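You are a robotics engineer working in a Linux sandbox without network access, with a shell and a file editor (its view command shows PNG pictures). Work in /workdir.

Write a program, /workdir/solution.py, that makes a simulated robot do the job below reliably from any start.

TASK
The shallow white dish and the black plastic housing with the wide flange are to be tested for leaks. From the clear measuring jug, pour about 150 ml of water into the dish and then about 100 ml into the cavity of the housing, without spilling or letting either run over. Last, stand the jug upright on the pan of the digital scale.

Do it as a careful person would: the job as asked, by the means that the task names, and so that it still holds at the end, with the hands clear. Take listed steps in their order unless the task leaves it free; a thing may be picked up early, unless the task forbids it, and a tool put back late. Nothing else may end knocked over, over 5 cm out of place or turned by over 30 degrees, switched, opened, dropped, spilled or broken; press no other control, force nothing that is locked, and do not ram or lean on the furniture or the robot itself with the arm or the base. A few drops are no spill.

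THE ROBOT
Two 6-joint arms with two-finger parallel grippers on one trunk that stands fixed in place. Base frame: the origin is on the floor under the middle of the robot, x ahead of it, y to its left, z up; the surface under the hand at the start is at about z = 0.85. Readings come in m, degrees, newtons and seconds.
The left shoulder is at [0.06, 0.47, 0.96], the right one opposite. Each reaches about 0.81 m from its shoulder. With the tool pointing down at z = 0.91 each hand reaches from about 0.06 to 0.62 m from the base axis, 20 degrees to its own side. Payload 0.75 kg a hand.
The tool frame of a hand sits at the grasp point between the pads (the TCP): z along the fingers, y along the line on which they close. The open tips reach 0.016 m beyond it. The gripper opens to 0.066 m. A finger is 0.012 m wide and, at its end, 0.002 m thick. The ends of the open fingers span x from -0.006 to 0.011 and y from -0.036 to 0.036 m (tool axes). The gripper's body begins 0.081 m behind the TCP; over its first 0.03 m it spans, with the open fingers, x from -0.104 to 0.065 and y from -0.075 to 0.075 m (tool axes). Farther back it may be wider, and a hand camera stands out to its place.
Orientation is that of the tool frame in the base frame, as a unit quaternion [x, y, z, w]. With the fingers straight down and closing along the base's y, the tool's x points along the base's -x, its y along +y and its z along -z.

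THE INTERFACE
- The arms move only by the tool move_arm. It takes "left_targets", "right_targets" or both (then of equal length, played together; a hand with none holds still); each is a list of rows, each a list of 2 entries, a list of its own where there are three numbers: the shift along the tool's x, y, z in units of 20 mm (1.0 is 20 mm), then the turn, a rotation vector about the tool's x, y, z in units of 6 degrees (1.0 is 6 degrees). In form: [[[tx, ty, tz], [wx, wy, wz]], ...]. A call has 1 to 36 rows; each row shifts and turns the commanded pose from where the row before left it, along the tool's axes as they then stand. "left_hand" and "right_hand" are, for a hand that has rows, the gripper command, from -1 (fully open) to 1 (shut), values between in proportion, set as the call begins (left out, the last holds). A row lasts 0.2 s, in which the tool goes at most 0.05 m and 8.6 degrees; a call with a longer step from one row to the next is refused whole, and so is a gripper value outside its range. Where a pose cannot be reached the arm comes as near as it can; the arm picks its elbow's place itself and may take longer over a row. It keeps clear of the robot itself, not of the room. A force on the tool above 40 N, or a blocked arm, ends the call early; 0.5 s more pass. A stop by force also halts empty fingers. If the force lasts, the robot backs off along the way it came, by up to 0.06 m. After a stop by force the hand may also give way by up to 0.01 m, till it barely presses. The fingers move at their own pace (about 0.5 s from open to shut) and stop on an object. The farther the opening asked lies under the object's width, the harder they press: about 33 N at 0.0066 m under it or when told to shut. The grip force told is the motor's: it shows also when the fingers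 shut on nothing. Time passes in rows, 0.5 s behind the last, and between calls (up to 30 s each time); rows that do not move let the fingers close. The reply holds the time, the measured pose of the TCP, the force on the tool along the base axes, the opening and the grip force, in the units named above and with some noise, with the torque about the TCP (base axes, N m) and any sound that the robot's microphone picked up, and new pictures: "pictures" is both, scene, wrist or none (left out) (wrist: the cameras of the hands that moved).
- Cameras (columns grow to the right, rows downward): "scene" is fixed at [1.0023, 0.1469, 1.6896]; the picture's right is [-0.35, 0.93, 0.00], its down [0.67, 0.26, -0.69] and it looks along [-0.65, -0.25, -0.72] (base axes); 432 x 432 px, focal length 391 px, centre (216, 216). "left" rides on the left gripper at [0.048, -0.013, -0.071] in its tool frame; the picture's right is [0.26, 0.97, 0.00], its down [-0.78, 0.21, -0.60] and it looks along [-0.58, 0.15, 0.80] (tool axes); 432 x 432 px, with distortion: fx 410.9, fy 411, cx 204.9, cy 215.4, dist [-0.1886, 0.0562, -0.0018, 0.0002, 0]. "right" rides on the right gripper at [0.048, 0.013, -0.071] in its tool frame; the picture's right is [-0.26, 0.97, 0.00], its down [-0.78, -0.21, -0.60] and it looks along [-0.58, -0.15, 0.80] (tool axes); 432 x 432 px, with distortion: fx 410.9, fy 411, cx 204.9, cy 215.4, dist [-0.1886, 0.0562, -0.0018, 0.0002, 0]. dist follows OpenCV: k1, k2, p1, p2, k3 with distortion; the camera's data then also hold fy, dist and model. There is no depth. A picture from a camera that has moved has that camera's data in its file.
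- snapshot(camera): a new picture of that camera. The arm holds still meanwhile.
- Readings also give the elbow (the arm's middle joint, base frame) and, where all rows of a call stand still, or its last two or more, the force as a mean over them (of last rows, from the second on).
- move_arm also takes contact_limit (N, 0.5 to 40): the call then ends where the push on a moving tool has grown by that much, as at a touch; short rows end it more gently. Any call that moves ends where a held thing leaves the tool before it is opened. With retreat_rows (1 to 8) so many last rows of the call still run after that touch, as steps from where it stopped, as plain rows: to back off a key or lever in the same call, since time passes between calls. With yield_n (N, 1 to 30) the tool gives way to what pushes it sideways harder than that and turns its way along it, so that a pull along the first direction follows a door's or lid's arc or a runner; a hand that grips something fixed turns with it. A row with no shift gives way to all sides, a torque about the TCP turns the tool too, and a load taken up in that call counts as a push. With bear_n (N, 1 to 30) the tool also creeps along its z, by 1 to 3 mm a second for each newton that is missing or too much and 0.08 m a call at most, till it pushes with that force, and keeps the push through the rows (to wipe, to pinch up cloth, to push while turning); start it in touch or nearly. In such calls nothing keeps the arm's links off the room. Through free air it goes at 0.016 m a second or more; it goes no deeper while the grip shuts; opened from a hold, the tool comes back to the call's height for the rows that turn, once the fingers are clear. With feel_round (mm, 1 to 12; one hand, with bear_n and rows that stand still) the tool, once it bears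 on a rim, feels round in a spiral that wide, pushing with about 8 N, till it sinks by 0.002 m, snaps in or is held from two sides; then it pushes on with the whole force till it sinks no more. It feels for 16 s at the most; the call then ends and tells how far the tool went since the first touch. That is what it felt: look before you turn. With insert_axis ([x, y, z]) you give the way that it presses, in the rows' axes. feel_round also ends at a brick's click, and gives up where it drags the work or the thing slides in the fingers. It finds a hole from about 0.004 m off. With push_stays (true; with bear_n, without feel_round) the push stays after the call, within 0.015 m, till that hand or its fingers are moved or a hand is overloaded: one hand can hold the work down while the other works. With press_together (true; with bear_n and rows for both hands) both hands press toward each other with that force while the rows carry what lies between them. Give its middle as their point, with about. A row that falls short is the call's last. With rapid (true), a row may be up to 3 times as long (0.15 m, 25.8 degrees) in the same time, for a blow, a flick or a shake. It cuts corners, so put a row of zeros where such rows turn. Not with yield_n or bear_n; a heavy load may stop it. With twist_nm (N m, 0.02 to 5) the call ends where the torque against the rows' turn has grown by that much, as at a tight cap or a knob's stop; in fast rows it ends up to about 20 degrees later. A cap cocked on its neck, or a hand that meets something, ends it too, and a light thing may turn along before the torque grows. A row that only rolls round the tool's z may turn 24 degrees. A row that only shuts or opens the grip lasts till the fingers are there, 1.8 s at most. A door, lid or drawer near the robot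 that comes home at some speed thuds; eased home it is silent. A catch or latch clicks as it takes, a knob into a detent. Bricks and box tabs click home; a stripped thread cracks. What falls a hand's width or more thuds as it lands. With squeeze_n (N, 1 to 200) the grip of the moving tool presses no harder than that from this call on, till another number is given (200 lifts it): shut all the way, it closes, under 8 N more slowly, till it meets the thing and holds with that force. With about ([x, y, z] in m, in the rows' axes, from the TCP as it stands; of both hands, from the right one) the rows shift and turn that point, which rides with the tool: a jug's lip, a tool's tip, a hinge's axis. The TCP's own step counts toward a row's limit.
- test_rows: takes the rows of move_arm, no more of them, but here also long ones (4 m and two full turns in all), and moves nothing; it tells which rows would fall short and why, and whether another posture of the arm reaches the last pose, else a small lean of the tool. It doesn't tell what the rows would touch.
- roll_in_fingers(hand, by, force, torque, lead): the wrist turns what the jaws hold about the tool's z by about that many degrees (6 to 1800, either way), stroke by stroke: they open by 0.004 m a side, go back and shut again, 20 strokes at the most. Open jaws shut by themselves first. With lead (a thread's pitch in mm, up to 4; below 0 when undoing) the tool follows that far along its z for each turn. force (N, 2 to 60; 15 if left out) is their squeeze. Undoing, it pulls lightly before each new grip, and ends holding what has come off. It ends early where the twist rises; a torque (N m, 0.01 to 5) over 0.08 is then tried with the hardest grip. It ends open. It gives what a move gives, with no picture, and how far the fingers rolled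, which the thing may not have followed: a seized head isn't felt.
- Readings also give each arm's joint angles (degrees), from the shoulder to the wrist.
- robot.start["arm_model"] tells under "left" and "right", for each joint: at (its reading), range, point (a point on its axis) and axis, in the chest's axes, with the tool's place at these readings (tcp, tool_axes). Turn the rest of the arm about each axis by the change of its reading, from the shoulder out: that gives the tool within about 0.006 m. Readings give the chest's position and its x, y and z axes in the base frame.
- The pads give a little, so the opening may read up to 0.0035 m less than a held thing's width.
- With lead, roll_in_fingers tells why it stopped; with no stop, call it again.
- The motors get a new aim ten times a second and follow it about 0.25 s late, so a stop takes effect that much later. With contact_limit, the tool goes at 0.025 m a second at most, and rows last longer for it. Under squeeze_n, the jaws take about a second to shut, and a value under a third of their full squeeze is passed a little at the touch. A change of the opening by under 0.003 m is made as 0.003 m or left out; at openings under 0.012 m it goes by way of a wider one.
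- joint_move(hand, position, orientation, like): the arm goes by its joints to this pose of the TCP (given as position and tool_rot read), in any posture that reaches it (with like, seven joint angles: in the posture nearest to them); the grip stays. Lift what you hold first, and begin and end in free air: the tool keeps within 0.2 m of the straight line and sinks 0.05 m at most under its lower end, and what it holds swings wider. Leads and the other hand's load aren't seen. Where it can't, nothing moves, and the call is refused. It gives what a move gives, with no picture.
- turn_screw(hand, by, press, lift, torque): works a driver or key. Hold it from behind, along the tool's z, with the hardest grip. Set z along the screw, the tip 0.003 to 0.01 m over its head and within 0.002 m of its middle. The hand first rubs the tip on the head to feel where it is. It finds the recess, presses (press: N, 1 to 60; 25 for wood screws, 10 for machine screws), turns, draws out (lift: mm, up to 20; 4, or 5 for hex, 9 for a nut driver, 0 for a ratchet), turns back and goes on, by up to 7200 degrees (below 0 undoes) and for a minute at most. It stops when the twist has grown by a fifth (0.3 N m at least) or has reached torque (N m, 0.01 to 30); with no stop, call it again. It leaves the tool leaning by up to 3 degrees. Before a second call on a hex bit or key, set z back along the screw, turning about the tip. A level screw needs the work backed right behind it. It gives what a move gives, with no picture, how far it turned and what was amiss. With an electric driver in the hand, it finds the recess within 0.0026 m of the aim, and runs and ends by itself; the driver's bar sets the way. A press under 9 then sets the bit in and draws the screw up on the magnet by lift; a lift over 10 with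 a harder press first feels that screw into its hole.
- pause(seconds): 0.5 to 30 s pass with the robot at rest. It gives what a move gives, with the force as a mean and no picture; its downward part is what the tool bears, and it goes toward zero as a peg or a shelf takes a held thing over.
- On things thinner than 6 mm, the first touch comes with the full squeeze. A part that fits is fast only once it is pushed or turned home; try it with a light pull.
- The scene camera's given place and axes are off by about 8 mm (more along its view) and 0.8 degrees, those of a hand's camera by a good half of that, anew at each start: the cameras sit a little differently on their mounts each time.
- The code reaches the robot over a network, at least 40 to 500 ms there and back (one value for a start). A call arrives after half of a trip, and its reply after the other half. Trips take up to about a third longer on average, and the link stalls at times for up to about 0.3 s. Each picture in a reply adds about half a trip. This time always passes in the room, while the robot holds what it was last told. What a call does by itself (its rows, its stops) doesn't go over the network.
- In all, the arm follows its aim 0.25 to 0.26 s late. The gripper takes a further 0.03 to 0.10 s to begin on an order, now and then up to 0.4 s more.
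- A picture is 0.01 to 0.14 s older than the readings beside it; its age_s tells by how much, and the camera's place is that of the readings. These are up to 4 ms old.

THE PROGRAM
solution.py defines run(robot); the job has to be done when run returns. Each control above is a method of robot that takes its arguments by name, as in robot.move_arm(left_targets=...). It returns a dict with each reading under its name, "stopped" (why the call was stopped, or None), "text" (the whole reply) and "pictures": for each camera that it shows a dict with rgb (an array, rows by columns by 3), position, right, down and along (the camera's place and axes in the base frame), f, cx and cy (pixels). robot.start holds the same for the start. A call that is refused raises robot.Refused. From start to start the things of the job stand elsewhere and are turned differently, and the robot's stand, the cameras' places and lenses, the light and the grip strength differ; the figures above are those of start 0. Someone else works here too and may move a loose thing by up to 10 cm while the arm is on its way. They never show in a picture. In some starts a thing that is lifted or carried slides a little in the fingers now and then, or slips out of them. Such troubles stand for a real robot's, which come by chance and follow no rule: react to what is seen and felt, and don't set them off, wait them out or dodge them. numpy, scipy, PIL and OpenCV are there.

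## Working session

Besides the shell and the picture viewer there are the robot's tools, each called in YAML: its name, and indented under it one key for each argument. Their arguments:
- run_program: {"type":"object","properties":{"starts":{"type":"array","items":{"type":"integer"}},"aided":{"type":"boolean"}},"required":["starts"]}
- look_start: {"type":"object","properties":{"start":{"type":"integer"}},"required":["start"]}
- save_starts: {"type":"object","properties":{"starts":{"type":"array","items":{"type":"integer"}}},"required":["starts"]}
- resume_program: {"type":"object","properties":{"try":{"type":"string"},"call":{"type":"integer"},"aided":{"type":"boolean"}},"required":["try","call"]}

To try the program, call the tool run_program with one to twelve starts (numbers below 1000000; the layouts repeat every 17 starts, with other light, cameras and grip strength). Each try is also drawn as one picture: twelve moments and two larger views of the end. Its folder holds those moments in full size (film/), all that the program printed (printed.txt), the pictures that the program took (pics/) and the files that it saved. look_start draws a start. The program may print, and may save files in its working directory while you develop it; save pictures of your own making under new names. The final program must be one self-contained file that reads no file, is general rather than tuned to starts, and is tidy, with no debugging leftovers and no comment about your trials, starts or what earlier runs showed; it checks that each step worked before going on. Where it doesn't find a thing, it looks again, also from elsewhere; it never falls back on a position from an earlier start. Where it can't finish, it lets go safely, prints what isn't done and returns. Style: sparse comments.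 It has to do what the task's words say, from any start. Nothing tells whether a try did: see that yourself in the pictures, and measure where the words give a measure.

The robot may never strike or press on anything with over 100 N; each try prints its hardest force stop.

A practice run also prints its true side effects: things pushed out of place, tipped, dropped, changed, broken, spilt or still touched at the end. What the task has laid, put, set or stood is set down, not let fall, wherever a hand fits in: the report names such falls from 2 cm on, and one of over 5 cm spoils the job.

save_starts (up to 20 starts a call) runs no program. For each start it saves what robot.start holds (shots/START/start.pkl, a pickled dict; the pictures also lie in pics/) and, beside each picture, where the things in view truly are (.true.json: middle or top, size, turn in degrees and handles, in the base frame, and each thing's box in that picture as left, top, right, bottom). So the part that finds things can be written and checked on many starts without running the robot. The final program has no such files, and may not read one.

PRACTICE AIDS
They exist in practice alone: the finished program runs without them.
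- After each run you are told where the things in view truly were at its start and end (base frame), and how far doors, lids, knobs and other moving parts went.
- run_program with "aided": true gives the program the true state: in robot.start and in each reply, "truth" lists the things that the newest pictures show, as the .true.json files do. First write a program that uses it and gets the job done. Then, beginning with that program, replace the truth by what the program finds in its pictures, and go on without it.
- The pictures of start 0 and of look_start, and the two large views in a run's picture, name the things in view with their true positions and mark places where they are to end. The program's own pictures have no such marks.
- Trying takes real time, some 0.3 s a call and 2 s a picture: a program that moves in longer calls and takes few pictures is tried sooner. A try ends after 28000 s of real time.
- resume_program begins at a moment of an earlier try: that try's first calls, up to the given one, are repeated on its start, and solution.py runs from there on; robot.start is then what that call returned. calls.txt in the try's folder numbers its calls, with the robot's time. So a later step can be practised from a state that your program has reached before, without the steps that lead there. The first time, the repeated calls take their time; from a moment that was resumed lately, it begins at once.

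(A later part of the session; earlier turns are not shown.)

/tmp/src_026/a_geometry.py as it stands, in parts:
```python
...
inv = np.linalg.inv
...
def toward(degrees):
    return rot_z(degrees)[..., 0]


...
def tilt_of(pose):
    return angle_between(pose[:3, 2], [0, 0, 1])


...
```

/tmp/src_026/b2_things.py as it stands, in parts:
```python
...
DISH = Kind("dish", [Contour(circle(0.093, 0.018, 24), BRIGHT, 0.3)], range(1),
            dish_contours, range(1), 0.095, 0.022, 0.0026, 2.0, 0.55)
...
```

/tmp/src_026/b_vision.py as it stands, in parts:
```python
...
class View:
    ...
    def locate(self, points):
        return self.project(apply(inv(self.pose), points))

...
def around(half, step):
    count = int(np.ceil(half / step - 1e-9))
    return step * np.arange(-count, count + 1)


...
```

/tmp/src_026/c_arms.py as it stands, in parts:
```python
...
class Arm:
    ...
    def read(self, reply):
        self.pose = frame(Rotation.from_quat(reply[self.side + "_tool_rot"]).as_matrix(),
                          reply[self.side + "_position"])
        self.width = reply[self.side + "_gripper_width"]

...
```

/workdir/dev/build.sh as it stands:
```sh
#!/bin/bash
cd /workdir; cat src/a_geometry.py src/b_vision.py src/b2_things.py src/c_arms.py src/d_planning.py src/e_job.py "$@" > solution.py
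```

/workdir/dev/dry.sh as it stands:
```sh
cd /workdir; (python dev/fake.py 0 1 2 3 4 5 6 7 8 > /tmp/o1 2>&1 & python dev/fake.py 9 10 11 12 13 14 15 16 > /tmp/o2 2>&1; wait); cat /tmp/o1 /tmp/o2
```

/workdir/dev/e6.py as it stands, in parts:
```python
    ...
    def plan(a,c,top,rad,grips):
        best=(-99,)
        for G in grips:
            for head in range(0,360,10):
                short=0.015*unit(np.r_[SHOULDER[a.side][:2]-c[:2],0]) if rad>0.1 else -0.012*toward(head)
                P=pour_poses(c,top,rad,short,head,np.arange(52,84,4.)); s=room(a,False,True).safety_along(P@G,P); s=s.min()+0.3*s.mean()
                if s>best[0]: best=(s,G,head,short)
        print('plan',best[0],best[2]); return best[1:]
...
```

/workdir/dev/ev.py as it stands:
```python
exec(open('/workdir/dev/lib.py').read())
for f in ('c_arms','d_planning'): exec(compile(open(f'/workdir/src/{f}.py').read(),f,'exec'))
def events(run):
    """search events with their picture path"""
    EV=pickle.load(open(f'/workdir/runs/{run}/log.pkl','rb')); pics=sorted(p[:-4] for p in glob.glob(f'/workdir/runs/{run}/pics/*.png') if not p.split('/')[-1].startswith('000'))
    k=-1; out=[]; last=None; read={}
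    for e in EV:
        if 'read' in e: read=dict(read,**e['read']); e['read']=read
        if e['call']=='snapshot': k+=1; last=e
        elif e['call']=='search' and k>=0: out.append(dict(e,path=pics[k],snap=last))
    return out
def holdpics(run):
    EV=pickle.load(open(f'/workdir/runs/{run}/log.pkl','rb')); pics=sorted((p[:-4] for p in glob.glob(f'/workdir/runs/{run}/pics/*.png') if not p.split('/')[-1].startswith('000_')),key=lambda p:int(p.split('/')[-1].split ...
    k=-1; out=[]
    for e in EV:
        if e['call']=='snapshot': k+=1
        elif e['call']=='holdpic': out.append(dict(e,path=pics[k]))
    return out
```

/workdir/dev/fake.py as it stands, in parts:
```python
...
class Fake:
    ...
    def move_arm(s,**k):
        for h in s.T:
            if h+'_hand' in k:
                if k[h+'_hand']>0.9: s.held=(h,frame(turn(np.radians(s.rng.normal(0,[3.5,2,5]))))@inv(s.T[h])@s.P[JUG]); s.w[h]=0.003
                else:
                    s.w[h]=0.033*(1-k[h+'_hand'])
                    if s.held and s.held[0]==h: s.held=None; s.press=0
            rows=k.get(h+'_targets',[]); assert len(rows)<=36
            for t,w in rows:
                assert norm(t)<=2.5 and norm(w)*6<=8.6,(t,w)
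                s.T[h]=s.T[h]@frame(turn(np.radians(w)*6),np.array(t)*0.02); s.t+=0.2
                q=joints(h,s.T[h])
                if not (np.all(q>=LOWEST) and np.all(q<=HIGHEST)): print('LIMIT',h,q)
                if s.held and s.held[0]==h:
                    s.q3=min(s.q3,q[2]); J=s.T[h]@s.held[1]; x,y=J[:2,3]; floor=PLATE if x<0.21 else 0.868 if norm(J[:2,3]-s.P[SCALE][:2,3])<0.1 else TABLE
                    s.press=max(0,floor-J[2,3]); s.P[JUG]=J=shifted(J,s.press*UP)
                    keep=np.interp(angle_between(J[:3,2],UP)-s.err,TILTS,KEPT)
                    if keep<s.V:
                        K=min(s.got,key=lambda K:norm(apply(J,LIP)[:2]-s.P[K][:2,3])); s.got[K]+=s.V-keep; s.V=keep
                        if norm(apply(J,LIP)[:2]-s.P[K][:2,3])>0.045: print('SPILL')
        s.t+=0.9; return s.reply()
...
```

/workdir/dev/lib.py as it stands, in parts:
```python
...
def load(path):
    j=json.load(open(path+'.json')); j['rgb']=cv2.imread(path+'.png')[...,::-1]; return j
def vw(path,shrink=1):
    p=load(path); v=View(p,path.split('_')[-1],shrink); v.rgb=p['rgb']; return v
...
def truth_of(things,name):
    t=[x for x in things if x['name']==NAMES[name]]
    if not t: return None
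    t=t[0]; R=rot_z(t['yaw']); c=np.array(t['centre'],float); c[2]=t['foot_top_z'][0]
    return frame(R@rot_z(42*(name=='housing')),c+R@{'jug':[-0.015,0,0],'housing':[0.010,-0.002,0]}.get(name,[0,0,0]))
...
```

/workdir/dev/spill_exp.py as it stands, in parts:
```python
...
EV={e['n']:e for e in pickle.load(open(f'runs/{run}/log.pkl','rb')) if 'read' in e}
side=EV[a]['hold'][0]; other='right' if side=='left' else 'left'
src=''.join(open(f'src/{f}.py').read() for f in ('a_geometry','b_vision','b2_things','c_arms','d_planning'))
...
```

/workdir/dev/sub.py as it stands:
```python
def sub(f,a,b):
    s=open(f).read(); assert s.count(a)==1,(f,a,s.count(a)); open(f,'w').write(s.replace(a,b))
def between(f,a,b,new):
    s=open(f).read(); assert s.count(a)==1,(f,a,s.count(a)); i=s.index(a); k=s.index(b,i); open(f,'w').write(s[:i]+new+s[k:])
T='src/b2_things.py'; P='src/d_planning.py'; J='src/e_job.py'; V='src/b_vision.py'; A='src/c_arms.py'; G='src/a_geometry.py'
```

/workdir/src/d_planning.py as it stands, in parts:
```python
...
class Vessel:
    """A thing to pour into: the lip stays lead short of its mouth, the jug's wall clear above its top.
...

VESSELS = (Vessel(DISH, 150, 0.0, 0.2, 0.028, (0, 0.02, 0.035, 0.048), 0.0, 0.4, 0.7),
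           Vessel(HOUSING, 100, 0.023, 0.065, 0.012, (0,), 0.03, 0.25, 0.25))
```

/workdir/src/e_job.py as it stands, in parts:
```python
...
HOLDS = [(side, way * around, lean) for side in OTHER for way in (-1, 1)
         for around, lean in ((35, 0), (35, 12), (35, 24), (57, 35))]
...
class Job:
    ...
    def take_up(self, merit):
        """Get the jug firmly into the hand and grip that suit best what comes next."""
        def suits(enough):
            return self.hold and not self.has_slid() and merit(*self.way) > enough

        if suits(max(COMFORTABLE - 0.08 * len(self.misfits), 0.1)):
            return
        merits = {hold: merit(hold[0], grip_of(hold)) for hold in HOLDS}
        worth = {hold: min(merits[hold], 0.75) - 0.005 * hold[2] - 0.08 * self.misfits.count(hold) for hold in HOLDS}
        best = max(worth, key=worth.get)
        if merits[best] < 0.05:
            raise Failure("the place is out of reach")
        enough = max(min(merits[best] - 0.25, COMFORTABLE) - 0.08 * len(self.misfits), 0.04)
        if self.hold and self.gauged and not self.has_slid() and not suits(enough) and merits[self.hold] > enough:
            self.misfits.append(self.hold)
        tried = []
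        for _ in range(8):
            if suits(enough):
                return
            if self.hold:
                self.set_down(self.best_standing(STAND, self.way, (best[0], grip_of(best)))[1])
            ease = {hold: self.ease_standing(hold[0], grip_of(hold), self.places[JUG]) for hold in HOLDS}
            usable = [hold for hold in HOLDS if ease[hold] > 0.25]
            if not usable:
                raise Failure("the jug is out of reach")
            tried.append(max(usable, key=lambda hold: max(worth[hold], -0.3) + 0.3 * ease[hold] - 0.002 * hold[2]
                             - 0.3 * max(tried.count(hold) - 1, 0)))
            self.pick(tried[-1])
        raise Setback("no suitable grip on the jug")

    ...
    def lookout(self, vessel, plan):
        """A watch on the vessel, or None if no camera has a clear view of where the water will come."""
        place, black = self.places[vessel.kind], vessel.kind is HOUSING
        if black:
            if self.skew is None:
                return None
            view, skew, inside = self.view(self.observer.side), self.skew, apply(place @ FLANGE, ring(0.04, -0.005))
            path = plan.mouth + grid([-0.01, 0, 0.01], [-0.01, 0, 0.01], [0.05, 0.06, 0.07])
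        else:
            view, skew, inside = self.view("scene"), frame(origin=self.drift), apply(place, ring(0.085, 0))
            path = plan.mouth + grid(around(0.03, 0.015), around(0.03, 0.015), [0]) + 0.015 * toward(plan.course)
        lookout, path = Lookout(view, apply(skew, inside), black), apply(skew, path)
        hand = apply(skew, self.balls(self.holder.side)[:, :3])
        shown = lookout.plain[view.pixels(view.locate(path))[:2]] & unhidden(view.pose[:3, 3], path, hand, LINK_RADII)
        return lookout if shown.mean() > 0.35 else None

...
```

```bash
cd /workdir && sed -n '37,47p' runs/026_start97/calls.txt | tr '\n' ';'; sed -i "s/other='right' if side=='left' else 'left'/other=sys.argv[8] if len(sys.argv)>8 else 'right' if side=='left' else 'left'/" dev/spill_exp.py; python - <<'EOF'
import pickle,numpy as np
exec(open('/workdir/dev/ev.py').read())
for e in pickle.load(open('runs/026_start97/log.pkl','rb')):
    if 'read' in e and 37<=e['n']<=47: print(e['n'],e['call'],'%.1f'%tilt_of(e['aim']['right']@inv(e['grip'])))
EOF
```

```text
37 94.5 s move_arm;38 94.6 s snapshot;39 96.7 s move_arm;40 97.5 s move_arm;41 98.4 s move_arm;42 100.0 s move_arm;43 105.0 s move_arm;44 105.8 s move_arm;45 108.9 s move_arm;46 111.7 s move_arm;47 113.7 s move_arm;37 move_arm 55.2
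38 snapshot 55.2
39 move_arm 56.3
40 move_arm 56.6
41 move_arm 56.4
42 move_arm 59.7
43 move_arm 68.5
44 move_arm 68.7
45 move_arm 68.7
46 move_arm 56.2
47 move_arm 56.2
```

```bash
cd /workdir && python dev/spill_exp.py 026_start97 42 44 0,0,0 0.4 0.03 3 scene
```

```text
(no output)
```

resume_program:
  try: "026_start97"
  call: 42

```text
start 97: the program ran to its end; ended at 117 s after 12 calls; force stops 0; side effects: jug tipped; spilled 16 ml or g; jug is still touched; something was spilt; picture: runs/030_start97/film.png
truly, at the start (base frame, m): measuring jug middle [0.43, -0.274, 0.922], turned -148.0 degrees; weighing dish middle [0.511, -0.027, 0.861], turned -90.0 degrees; plastic housing middle [0.397, 0.226, 0.9], turned 156.0 degrees; digital scale pan top [0.325, -0.014, 0.868], turned 0.0 degrees; digital scale tare button middle [0.38, -0.118, 0.869], slid to -0.0 (shut 0.0, open 0.002); digital scale middle [0.325, -0.032, 0.859], turned 0.0 degrees
truly, at the end (base frame, m): measuring jug middle [0.575, -0.108, 1.008], turned -28.0 degrees; weighing dish middle [0.511, -0.027, 0.861], turned -90.0 degrees; plastic housing middle [0.397, 0.226, 0.9], turned 156.0 degrees; digital scale pan top [0.325, -0.014, 0.868], turned 0.0 degrees; digital scale tare button middle [0.38, -0.118, 0.869], slid to -0.0 (shut 0.0, open 0.002); first chain link middle [0.774, -0.065, 0.933], turned to 1.5 degrees (shut -4.0, open 46.0); second chain link middle [0.774, -0.035, 0.933], turned to -1.7 degrees (shut -4.0, open 46.0); third chain link middle [0.774, -0.009, 0.923], turned to 44.4 degrees (shut -4.0, open 46.0); ninth chain link middle [0.774, -0.125, 0.861], turned to 0.0 degrees (shut -4.0, open 46.0); eighth chain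 link middle [0.774, -0.095, 0.861], turned to 0.0 degrees (shut -4.0, open 46.0); digital scale middle [0.325, -0.032, 0.859], turned 0.0 degrees; fourth chain link middle [0.774, 0.001, 0.897], turned to 45.6 degrees (shut -4.0, open 46.0); seventh chain link middle [0.774, -0.065, 0.861], turned to -0.0 degrees (shut -4.0, open 46.0); sixth chain link middle [0.774, -0.035, 0.861], turned to 44.5 degrees (shut -4.0, open 46.0); twelfth chain link middle [0.774, -0.215, 0.861], turned to -0.0 degrees (shut -4.0, open 46.0); fifth chain link middle [0.774, -0.009, 0.872], turned to 45.6 degrees (shut -4.0, open 46.0)
truly, parts that move: digital scale tare button slides from 0 (shut) to 2 (open) mm: -0 at the start, -0 to -0 on the way, -0 at the end; first chain link turns from -4 (shut) to 46 (open) degrees: 1.5 at the start, 1.5 to 1.5 on the way, 1.5 at the end; eleventh chain link turns from -4 (shut) to 46 (open) degrees: -0 at the start, -0 to -0 on the way, -0 at the end; twelfth chain link turns from -4 (shut) to 46 (open) degrees: -0 at the start, -0 to -0 on the way, -0 at the end; tenth chain link turns from -4 (shut) to 46 (open) degrees: 0 at the start, 0 to 0 on the way, 0 at the end; second chain link turns from -4 (shut) to 46 (open) degrees: -1.7 at the start, -1.7 to -1.7 on the way, -1.7 at the end; last chain link turns from -4 (shut) to 46 (open) degrees: -0 at the start, -0 to -0 on the way, -0 at the end; ninth chain link turns from -4 (shut) to 46 (open) degrees: 0 at the start, 0 to 0 on the way, 0 at the end
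```

```bash
cd /workdir && python - <<'EOF'
exec(open('/workdir/dev/ev.py').read())
ps=[p for p in sorted(glob.glob('runs/030_start97/pics/*.png')) if '000_' not in p][-6:]
import json
T=[e for e in pickle.load(open('runs/026_start97/log.pkl','rb')) if 'read' in e][38]['truth']; D=truth_of(T['things'] if isinstance(T,dict) else T,'dish')
ims=[]
for p in ps[:4]:
    v=vw(p[:-4]); c=v.locate(D[:3,3]+[0,0,0.03]).astype(int); ims.append(cv2.resize(cv2.imread(p)[c[1]-60:c[1]+60,c[0]-70:c[0]+50],(480,480),interpolation=cv2.INTER_CUBIC))
cv2.imwrite('/tmp/a.png',np.hstack(ims))
EOF
```

```text
(no output)
```

View /tmp/a.png

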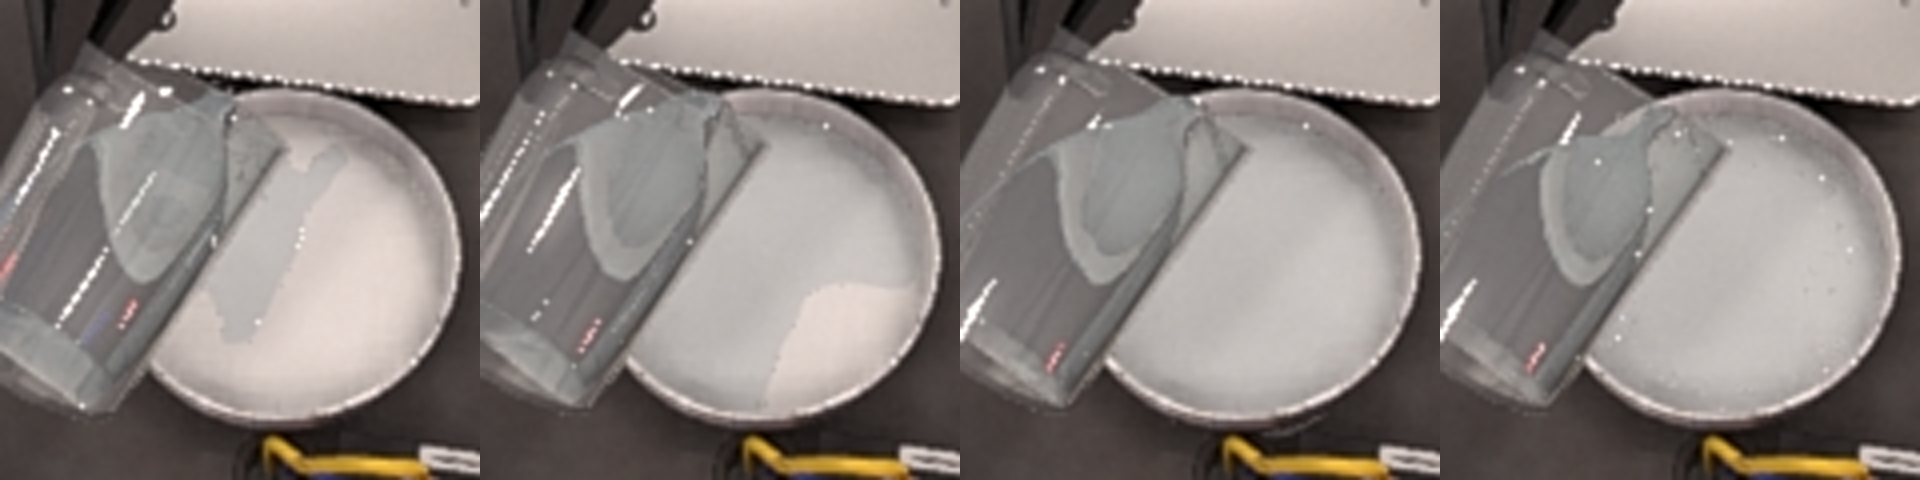

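```bash
cd /workdir && python - <<'EOF'
import cv2,glob,numpy as np
ps=[p for p in sorted(glob.glob('runs/030_start97/pics/*.png')) if '000_' not in p][-6:]
print(ps)
ims=[cv2.resize(np.clip(cv2.imread(p)[120:300,100:280].astype(float)*1.6,0,255).astype(np.uint8),(540,540),interpolation=cv2.INTER_CUBIC) for p in ps]
cv2.imwrite('/tmp/a.png',np.vstack([np.hstack(ims[:3]),np.hstack(ims[3:])]))
EOF
```

```text
['runs/030_start97/pics/059_scene.png', 'runs/030_start97/pics/061_scene.png', 'runs/030_start97/pics/063_scene.png', 'runs/030_start97/pics/065_scene.png', 'runs/030_start97/pics/067_scene.png', 'runs/030_start97/pics/069_scene.png']
```

View /tmp/a.png

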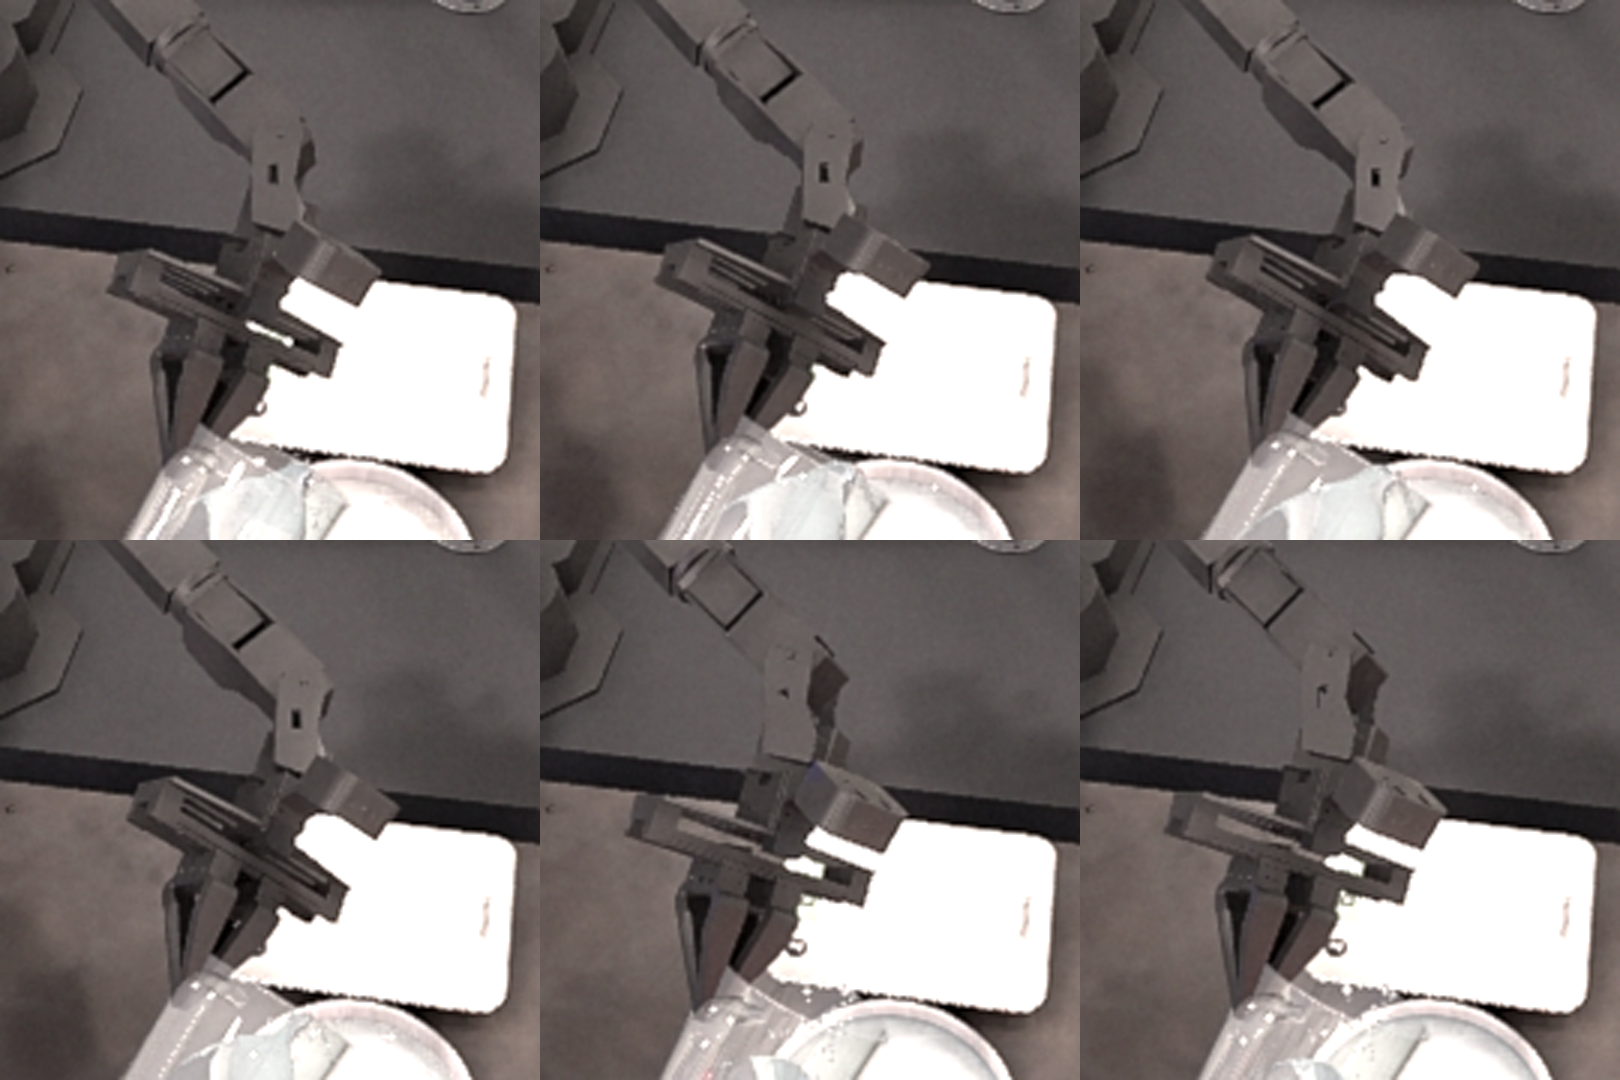

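```bash
cd /workdir && python - <<'EOF'
import cv2,glob,numpy as np
ps=[p for p in sorted(glob.glob('runs/030_start97/pics/*.png')) if '000_' not in p][-6:]
ims=[cv2.resize((255*(cv2.imread(p)[240:375,135:285]/255)**0.7).astype(np.uint8),(500,450),interpolation=cv2.INTER_CUBIC) for p in (ps[1],ps[2],ps[3],ps[5])]
cv2.imwrite('/tmp/a.png',np.hstack(ims))
EOF
```

```text
(no output)
```

View /tmp/a.png

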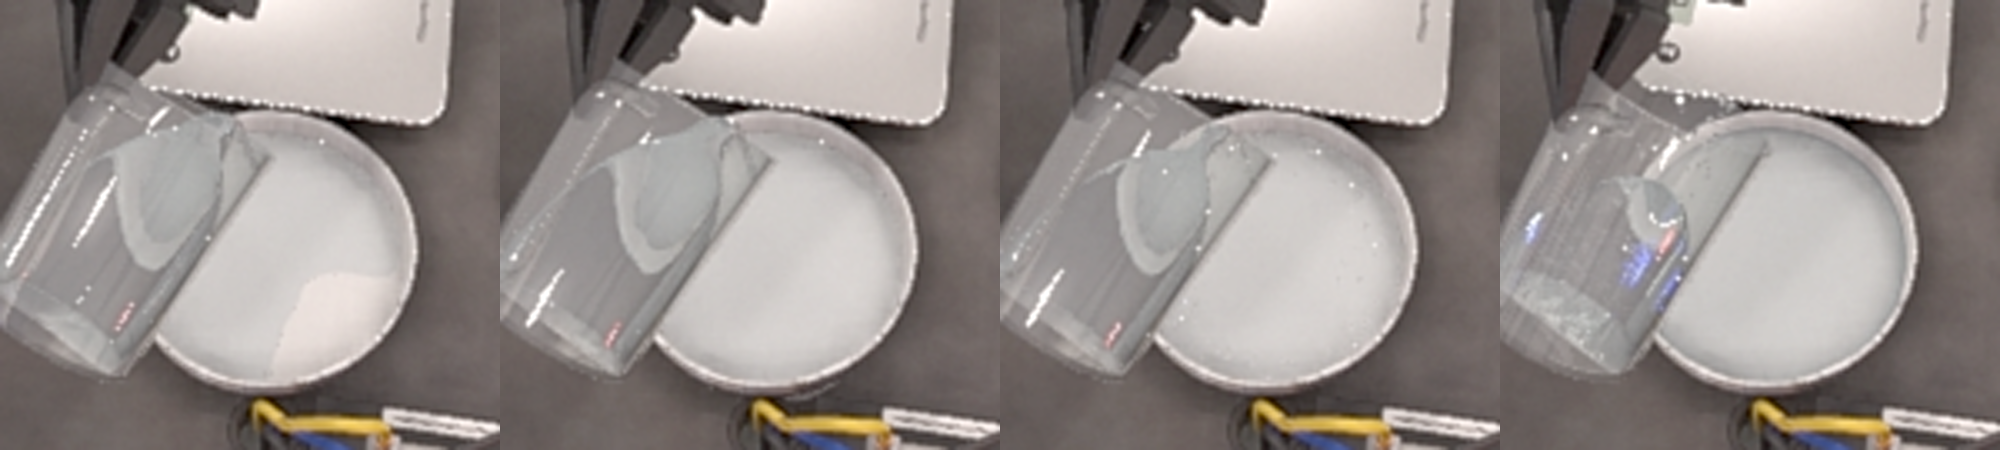

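```bash
cd /workdir && python dev/spill_exp.py 026_start97 42 44 -30,0,0 0.4 0.03 3 scene
```

```text
(no output)
```

resume_program:
  try: "026_start97"
  call: 42

```text
start 97: the program ran to its end; ended at 120 s after 13 calls; force stops 0; side effects: jug tipped; jug is still touched; picture: runs/031_start97/film.png
truly, at the start (base frame, m): measuring jug middle [0.43, -0.274, 0.922], turned -148.0 degrees; weighing dish middle [0.511, -0.027, 0.861], turned -90.0 degrees; plastic housing middle [0.397, 0.226, 0.9], turned 156.0 degrees; digital scale pan top [0.325, -0.014, 0.868], turned 0.0 degrees; digital scale tare button middle [0.38, -0.118, 0.869], slid to -0.0 (shut 0.0, open 0.002); digital scale middle [0.325, -0.032, 0.859], turned 0.0 degrees
truly, at the end (base frame, m): measuring jug middle [0.601, -0.123, 1.01], turned -29.0 degrees; weighing dish middle [0.511, -0.027, 0.861], turned -90.0 degrees; plastic housing middle [0.397, 0.226, 0.9], turned 156.0 degrees; digital scale pan top [0.325, -0.014, 0.868], turned 0.0 degrees; first chain link middle [0.774, -0.065, 0.933], turned to 1.5 degrees (shut -4.0, open 46.0); second chain link middle [0.774, -0.035, 0.933], turned to -1.7 degrees (shut -4.0, open 46.0); digital scale tare button middle [0.38, -0.118, 0.869], slid to -0.0 (shut 0.0, open 0.002); third chain link middle [0.774, -0.009, 0.923], turned to 44.4 degrees (shut -4.0, open 46.0); twelfth chain link middle [0.774, -0.215, 0.861], turned to -0.0 degrees (shut -4.0, open 46.0); fourth chain link middle [0.774, 0.001, 0.897], turned to 45.6 degrees (shut -4.0, open 46.0); last chain link middle [0.774, -0.245, 0.861], turned to -0.0 degrees (shut -4.0, open 46.0); digital scale middle [0.325, -0.032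, 0.859], turned 0.0 degrees; slide carriage middle [0.909, -0.186, 0.937], slid to -0.0 (shut 0.0, open 0.308); swing clamp middle [0.902, -0.294, 1.079], turned to 0.0 degrees (shut 0.0, open 90.0); round part middle [0.93, -0.135, 0.992], turned -90.0 degrees; clamp rod middle [0.96, -0.294, 1.056], slid to 0.0001 (shut 0.0, open 0.024)
truly, parts that move: digital scale tare button slides from 0 (shut) to 2 (open) mm: -0 at the start, -0 to -0 on the way, -0 at the end; first chain link turns from -4 (shut) to 46 (open) degrees: 1.5 at the start, 1.5 to 1.5 on the way, 1.5 at the end; second chain link turns from -4 (shut) to 46 (open) degrees: -1.7 at the start, -1.7 to -1.7 on the way, -1.7 at the end; third chain link turns from -4 (shut) to 46 (open) degrees: 44.4 at the start, 44.4 to 44.4 on the way, 44.4 at the end; fourth chain link turns from -4 (shut) to 46 (open) degrees: 45.6 at the start, 45.6 to 45.6 on the way, 45.6 at the end; twelfth chain link turns from -4 (shut) to 46 (open) degrees: -0 at the start, -0 to -0 on the way, -0 at the end; fifth chain link turns from -4 (shut) to 46 (open) degrees: 45.6 at the start, 45.6 to 45.6 on the way, 45.6 at the end; last chain link turns from -4 (shut) to 46 (open) degrees: -0 at the start, -0 to -0 on the way, -0 at the end
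```

```bash
cd /workdir && python - <<'EOF'
import cv2,glob,numpy as np
ps=[p for p in sorted(glob.glob('runs/031_start97/pics/*.png')) if '000_' not in p][-6:]
ims=[cv2.resize((255*(cv2.imread(p)[240:375,135:285]/255)**0.7).astype(np.uint8),(500,450),interpolation=cv2.INTER_CUBIC) for p in (ps[0],ps[1],ps[2],ps[5])]
cv2.imwrite('/tmp/a.png',np.hstack(ims))
EOF
```

```text
(no output)
```

View /tmp/a.png

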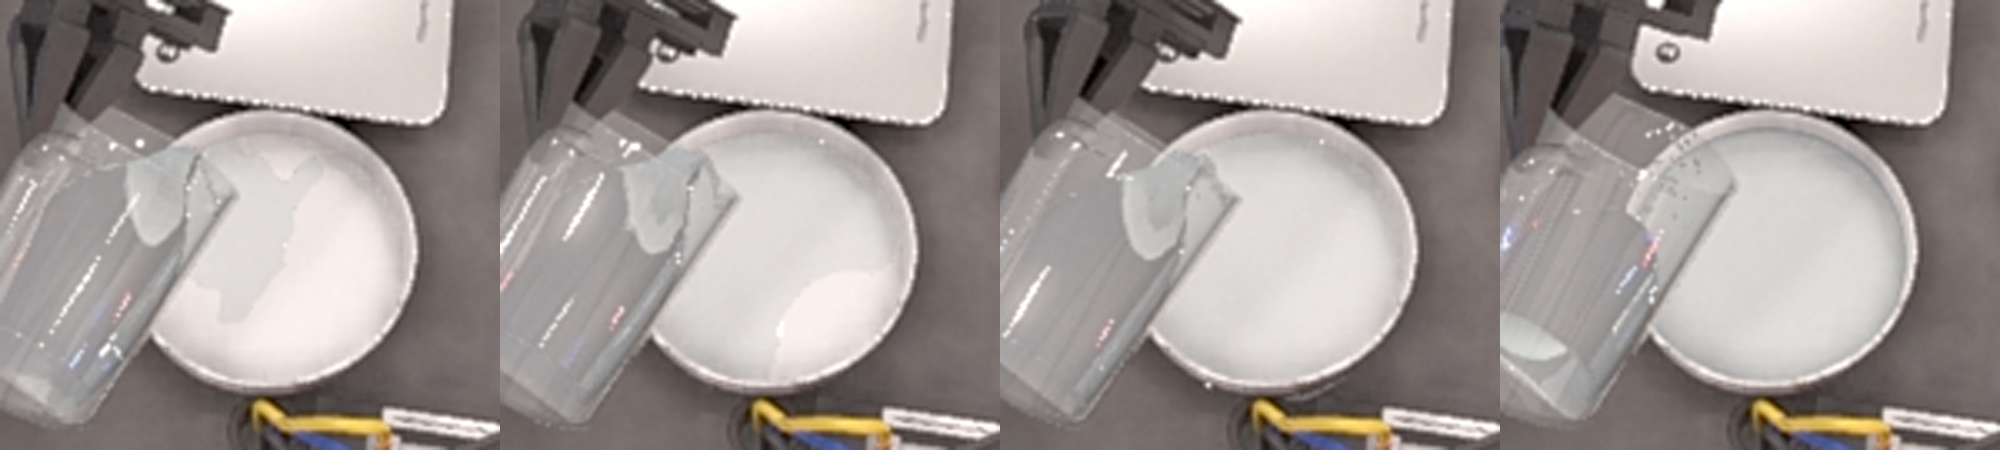

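```bash
cd /workdir && cat > /tmp/e1.py <<'EOF'
exec(open('dev/sub.py').read())
sub(P,"Vessel(DISH, 150, 0.0, 0.2, 0.028, (0, 0.02, 0.035, 0.048), 0.0, 0.4, 0.7)","Vessel(DISH, 150, 0.028, 0.2, 0.028, (0, 0.02, 0.035, 0.048), 0.0, 0.3, 0.7)")
sub(J,"around(0.03, 0.015), [0]) + 0.015 * toward(plan.course)","around(0.03, 0.015), [0]) - 0.013 * toward(plan.course)")
sub('dev/fake.py',">0.045: print('SPILL')",">(0.065 if K is DISH else 0.035): print('SPILL')")
EOF
python /tmp/e1.py; sh dev/build.sh dev/log.py && sh dev/dry.sh | sed 's/ down pick(l35.*|\( dish\)/ |\1/; s/| t .*//' | cut -c1-170
```

```text
0 pick(r57/35) pour(c300 m0.72 l19 q68) | dish: 162 ml housing: 103 ml Done. 
1 pick(r35/12) pour(c300 m0.61 l19 q59) pour(c300 m0.61 l19 q59) | dish: 167 ml housing: 104 ml Done. 
2 pick(r35/24) pour(c330 m0.51 l43 q63) | dish: 160 ml housing: 102 ml Done. 
3 pick(r35/24) [look/measure -0.01@0] pour(c300 m0.80 l0 q68) pour(c300 m0.80 l0 q68) | dish: 163 ml housing: 104 ml Done. 
4 pick(r57/35) pour(c290 m0.80 l0 q80) | dish: 165 ml housing: 104 ml Done. 
5 pick(r35/24) pour(c300 m0.72 l19 q63) | dish: 160 ml housing: 102 ml Done. 
6 pick(r57/35) pour(c280 m0.70 l20 q72) pour(c280 m0.70 l20 q72) | dish: 163 ml housing: 104 ml Done. 
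7 pick(r-57/35) pour(c140 m0.60 l34 q70) | dish: 165 ml housing: 104 ml Done. 
8 pick(r35/12) pour(c300 m0.73 l0 q59) | dish: 159 ml housing: 101 ml Done. 
9 pick(r57/35) pour(c290 m0.61 l47 q73) | dish: 160 ml housing: 102 ml Done. 
10 pick(r57/35) [look/measure -0.92@0] pour(c300 m0.66 l35 q70) | dish: 159 ml housing: 101 ml Done. 
11 pick(r-35/12) [look/measure -1.29@0] pour(c110 m0.68 l19 q60) | dish: 164 ml housing: 104 ml Done. 
12 pick(r-35/24) pour(c130 m0.66 l34 q65) | dish: 157 ml housing: 100 ml Done. 
13 pick(r-57/35) pour(c150 m0.72 l20 q71) pour(c150 m0.72 l20 q73) | dish: 160 ml housing: 102 ml Done. 
14 pick(r57/35) pour(c280 m0.61 l48 q76) pour(c280 m0.61 l48 q79) | dish: 163 ml housing: 104 ml Done. 
15 pick(r57/35) pour(c300 m0.53 l47 q69) | dish: 159 ml housing: 101 ml Done. 
16 pick(r35/24) pour(c290 m0.80 l0 q72) | dish: 163 ml housing: 104 ml Done. 
```

```bash
cd /workdir && cat > /tmp/e1.py <<'EOF'
exec(open('dev/sub.py').read())
sub(J,"""        worth = {hold: min(merits[hold], 0.75) - 0.005 * hold[2] - 0.08 * self.misfits.count(hold) for hold in HOLDS}
""","""        worth = {hold: min(merits[hold], 0.75) - (hold[2] / 68) ** 2 - 0.08 * self.misfits.count(hold)
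                 for hold in HOLDS}
""")
EOF
python /tmp/e1.py; sh dev/build.sh dev/log.py && sh dev/dry.sh | sed 's/ [sr]:[0-9./fe]*//g; s/| dish.*//' | cut -c1-170
```

```text
0 pick(r57/35) pour(c300 m0.72 l19 q68) down pick(l35/0) pour(c250 m0.63 l0 q72) down pick(r-35/0) 
1 pick(r35/12) pour(c300 m0.61 l19 q59) pour(c300 m0.61 l19 q59) down pick(l35/0) pour(c240 m0.56 l0 q60) down pick(r-35/0) 
2 pick(r35/24) pour(c330 m0.51 l43 q63) down pick(l35/0) pour(c230 m0.59 l0 q61) down pick(r-35/0) 
3 pick(r-35/12) [look/measure -0.01@0] pour(c120 m0.61 l34 q60) pour(c120 m0.61 l34 q60) down pick(l35/0) pour(c240 m0.35 l0 q58) down pick(r-35/0) 
4 pick(r35/12) pour(c280 m0.66 l34 q66) down pick(l35/0) pour(c250 m0.77 l0 q66) down pick(r-35/0) 
5 pick(r35/24) pour(c300 m0.72 l19 q63) down pick(l35/0) pour(c250 m0.71 l0 q55) down pick(r-35/0) 
6 pick(r-35/24) pour(c120 m0.61 l34 q61) pour(c120 m0.61 l34 q61) down pick(l35/12) pour(c240 m0.54 l0 q59) down pick(r-35/0) 
7 pick(r-57/35) pour(c140 m0.60 l34 q70) down pick(l35/24) pour(c270 m0.64 l0 q67) 
8 pick(r35/12) pour(c300 m0.73 l0 q59) down pick(l35/0) pour(c250 m0.61 l0 q60) down pick(r-35/0) 
9 pick(r57/35) pour(c290 m0.61 l47 q73) down pick(l35/0) pour(c250 m0.49 l0 q72) down pick(r-35/0) 
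10 pick(r57/35) [look/measure -0.92@0] pour(c300 m0.66 l35 q70) down pick(l35/0) pour(c240 m0.69 l0 q70) down pick(r-35/0) 
11 pick(r-35/12) [look/measure -1.29@0] pour(c110 m0.68 l19 q60) down pick(l35/24) pour(c250 m0.63 l0 q61) down pick(r-35/0) 
12 pick(r-35/24) pour(c130 m0.66 l34 q65) down pick(l35/0) pour(c240 m0.72 l0 q63) down pick(l-35/0) 
13 pick(r-57/35) pour(c150 m0.72 l20 q71) pour(c150 m0.72 l20 q73) down pick(l35/0) pour(c240 m0.37 l0 q74) down pick(l-35/0) 
14 pick(r57/35) pour(c280 m0.61 l48 q76) pour(c280 m0.61 l48 q79) down pick(l35/12) pour(c250 m0.72 l0 q69) down pick(r-35/0) 
15 pick(r57/35) pour(c300 m0.53 l47 q69) down pick(l35/0) pour(c210 m0.74 l0 q65) 
16 pick(r35/12) pour(c290 m0.72 l19 q63) down pick(l35/12) down pick(l35/12) pour(c240 m0.55 l0 q51) down pick(r-35/0) 
```

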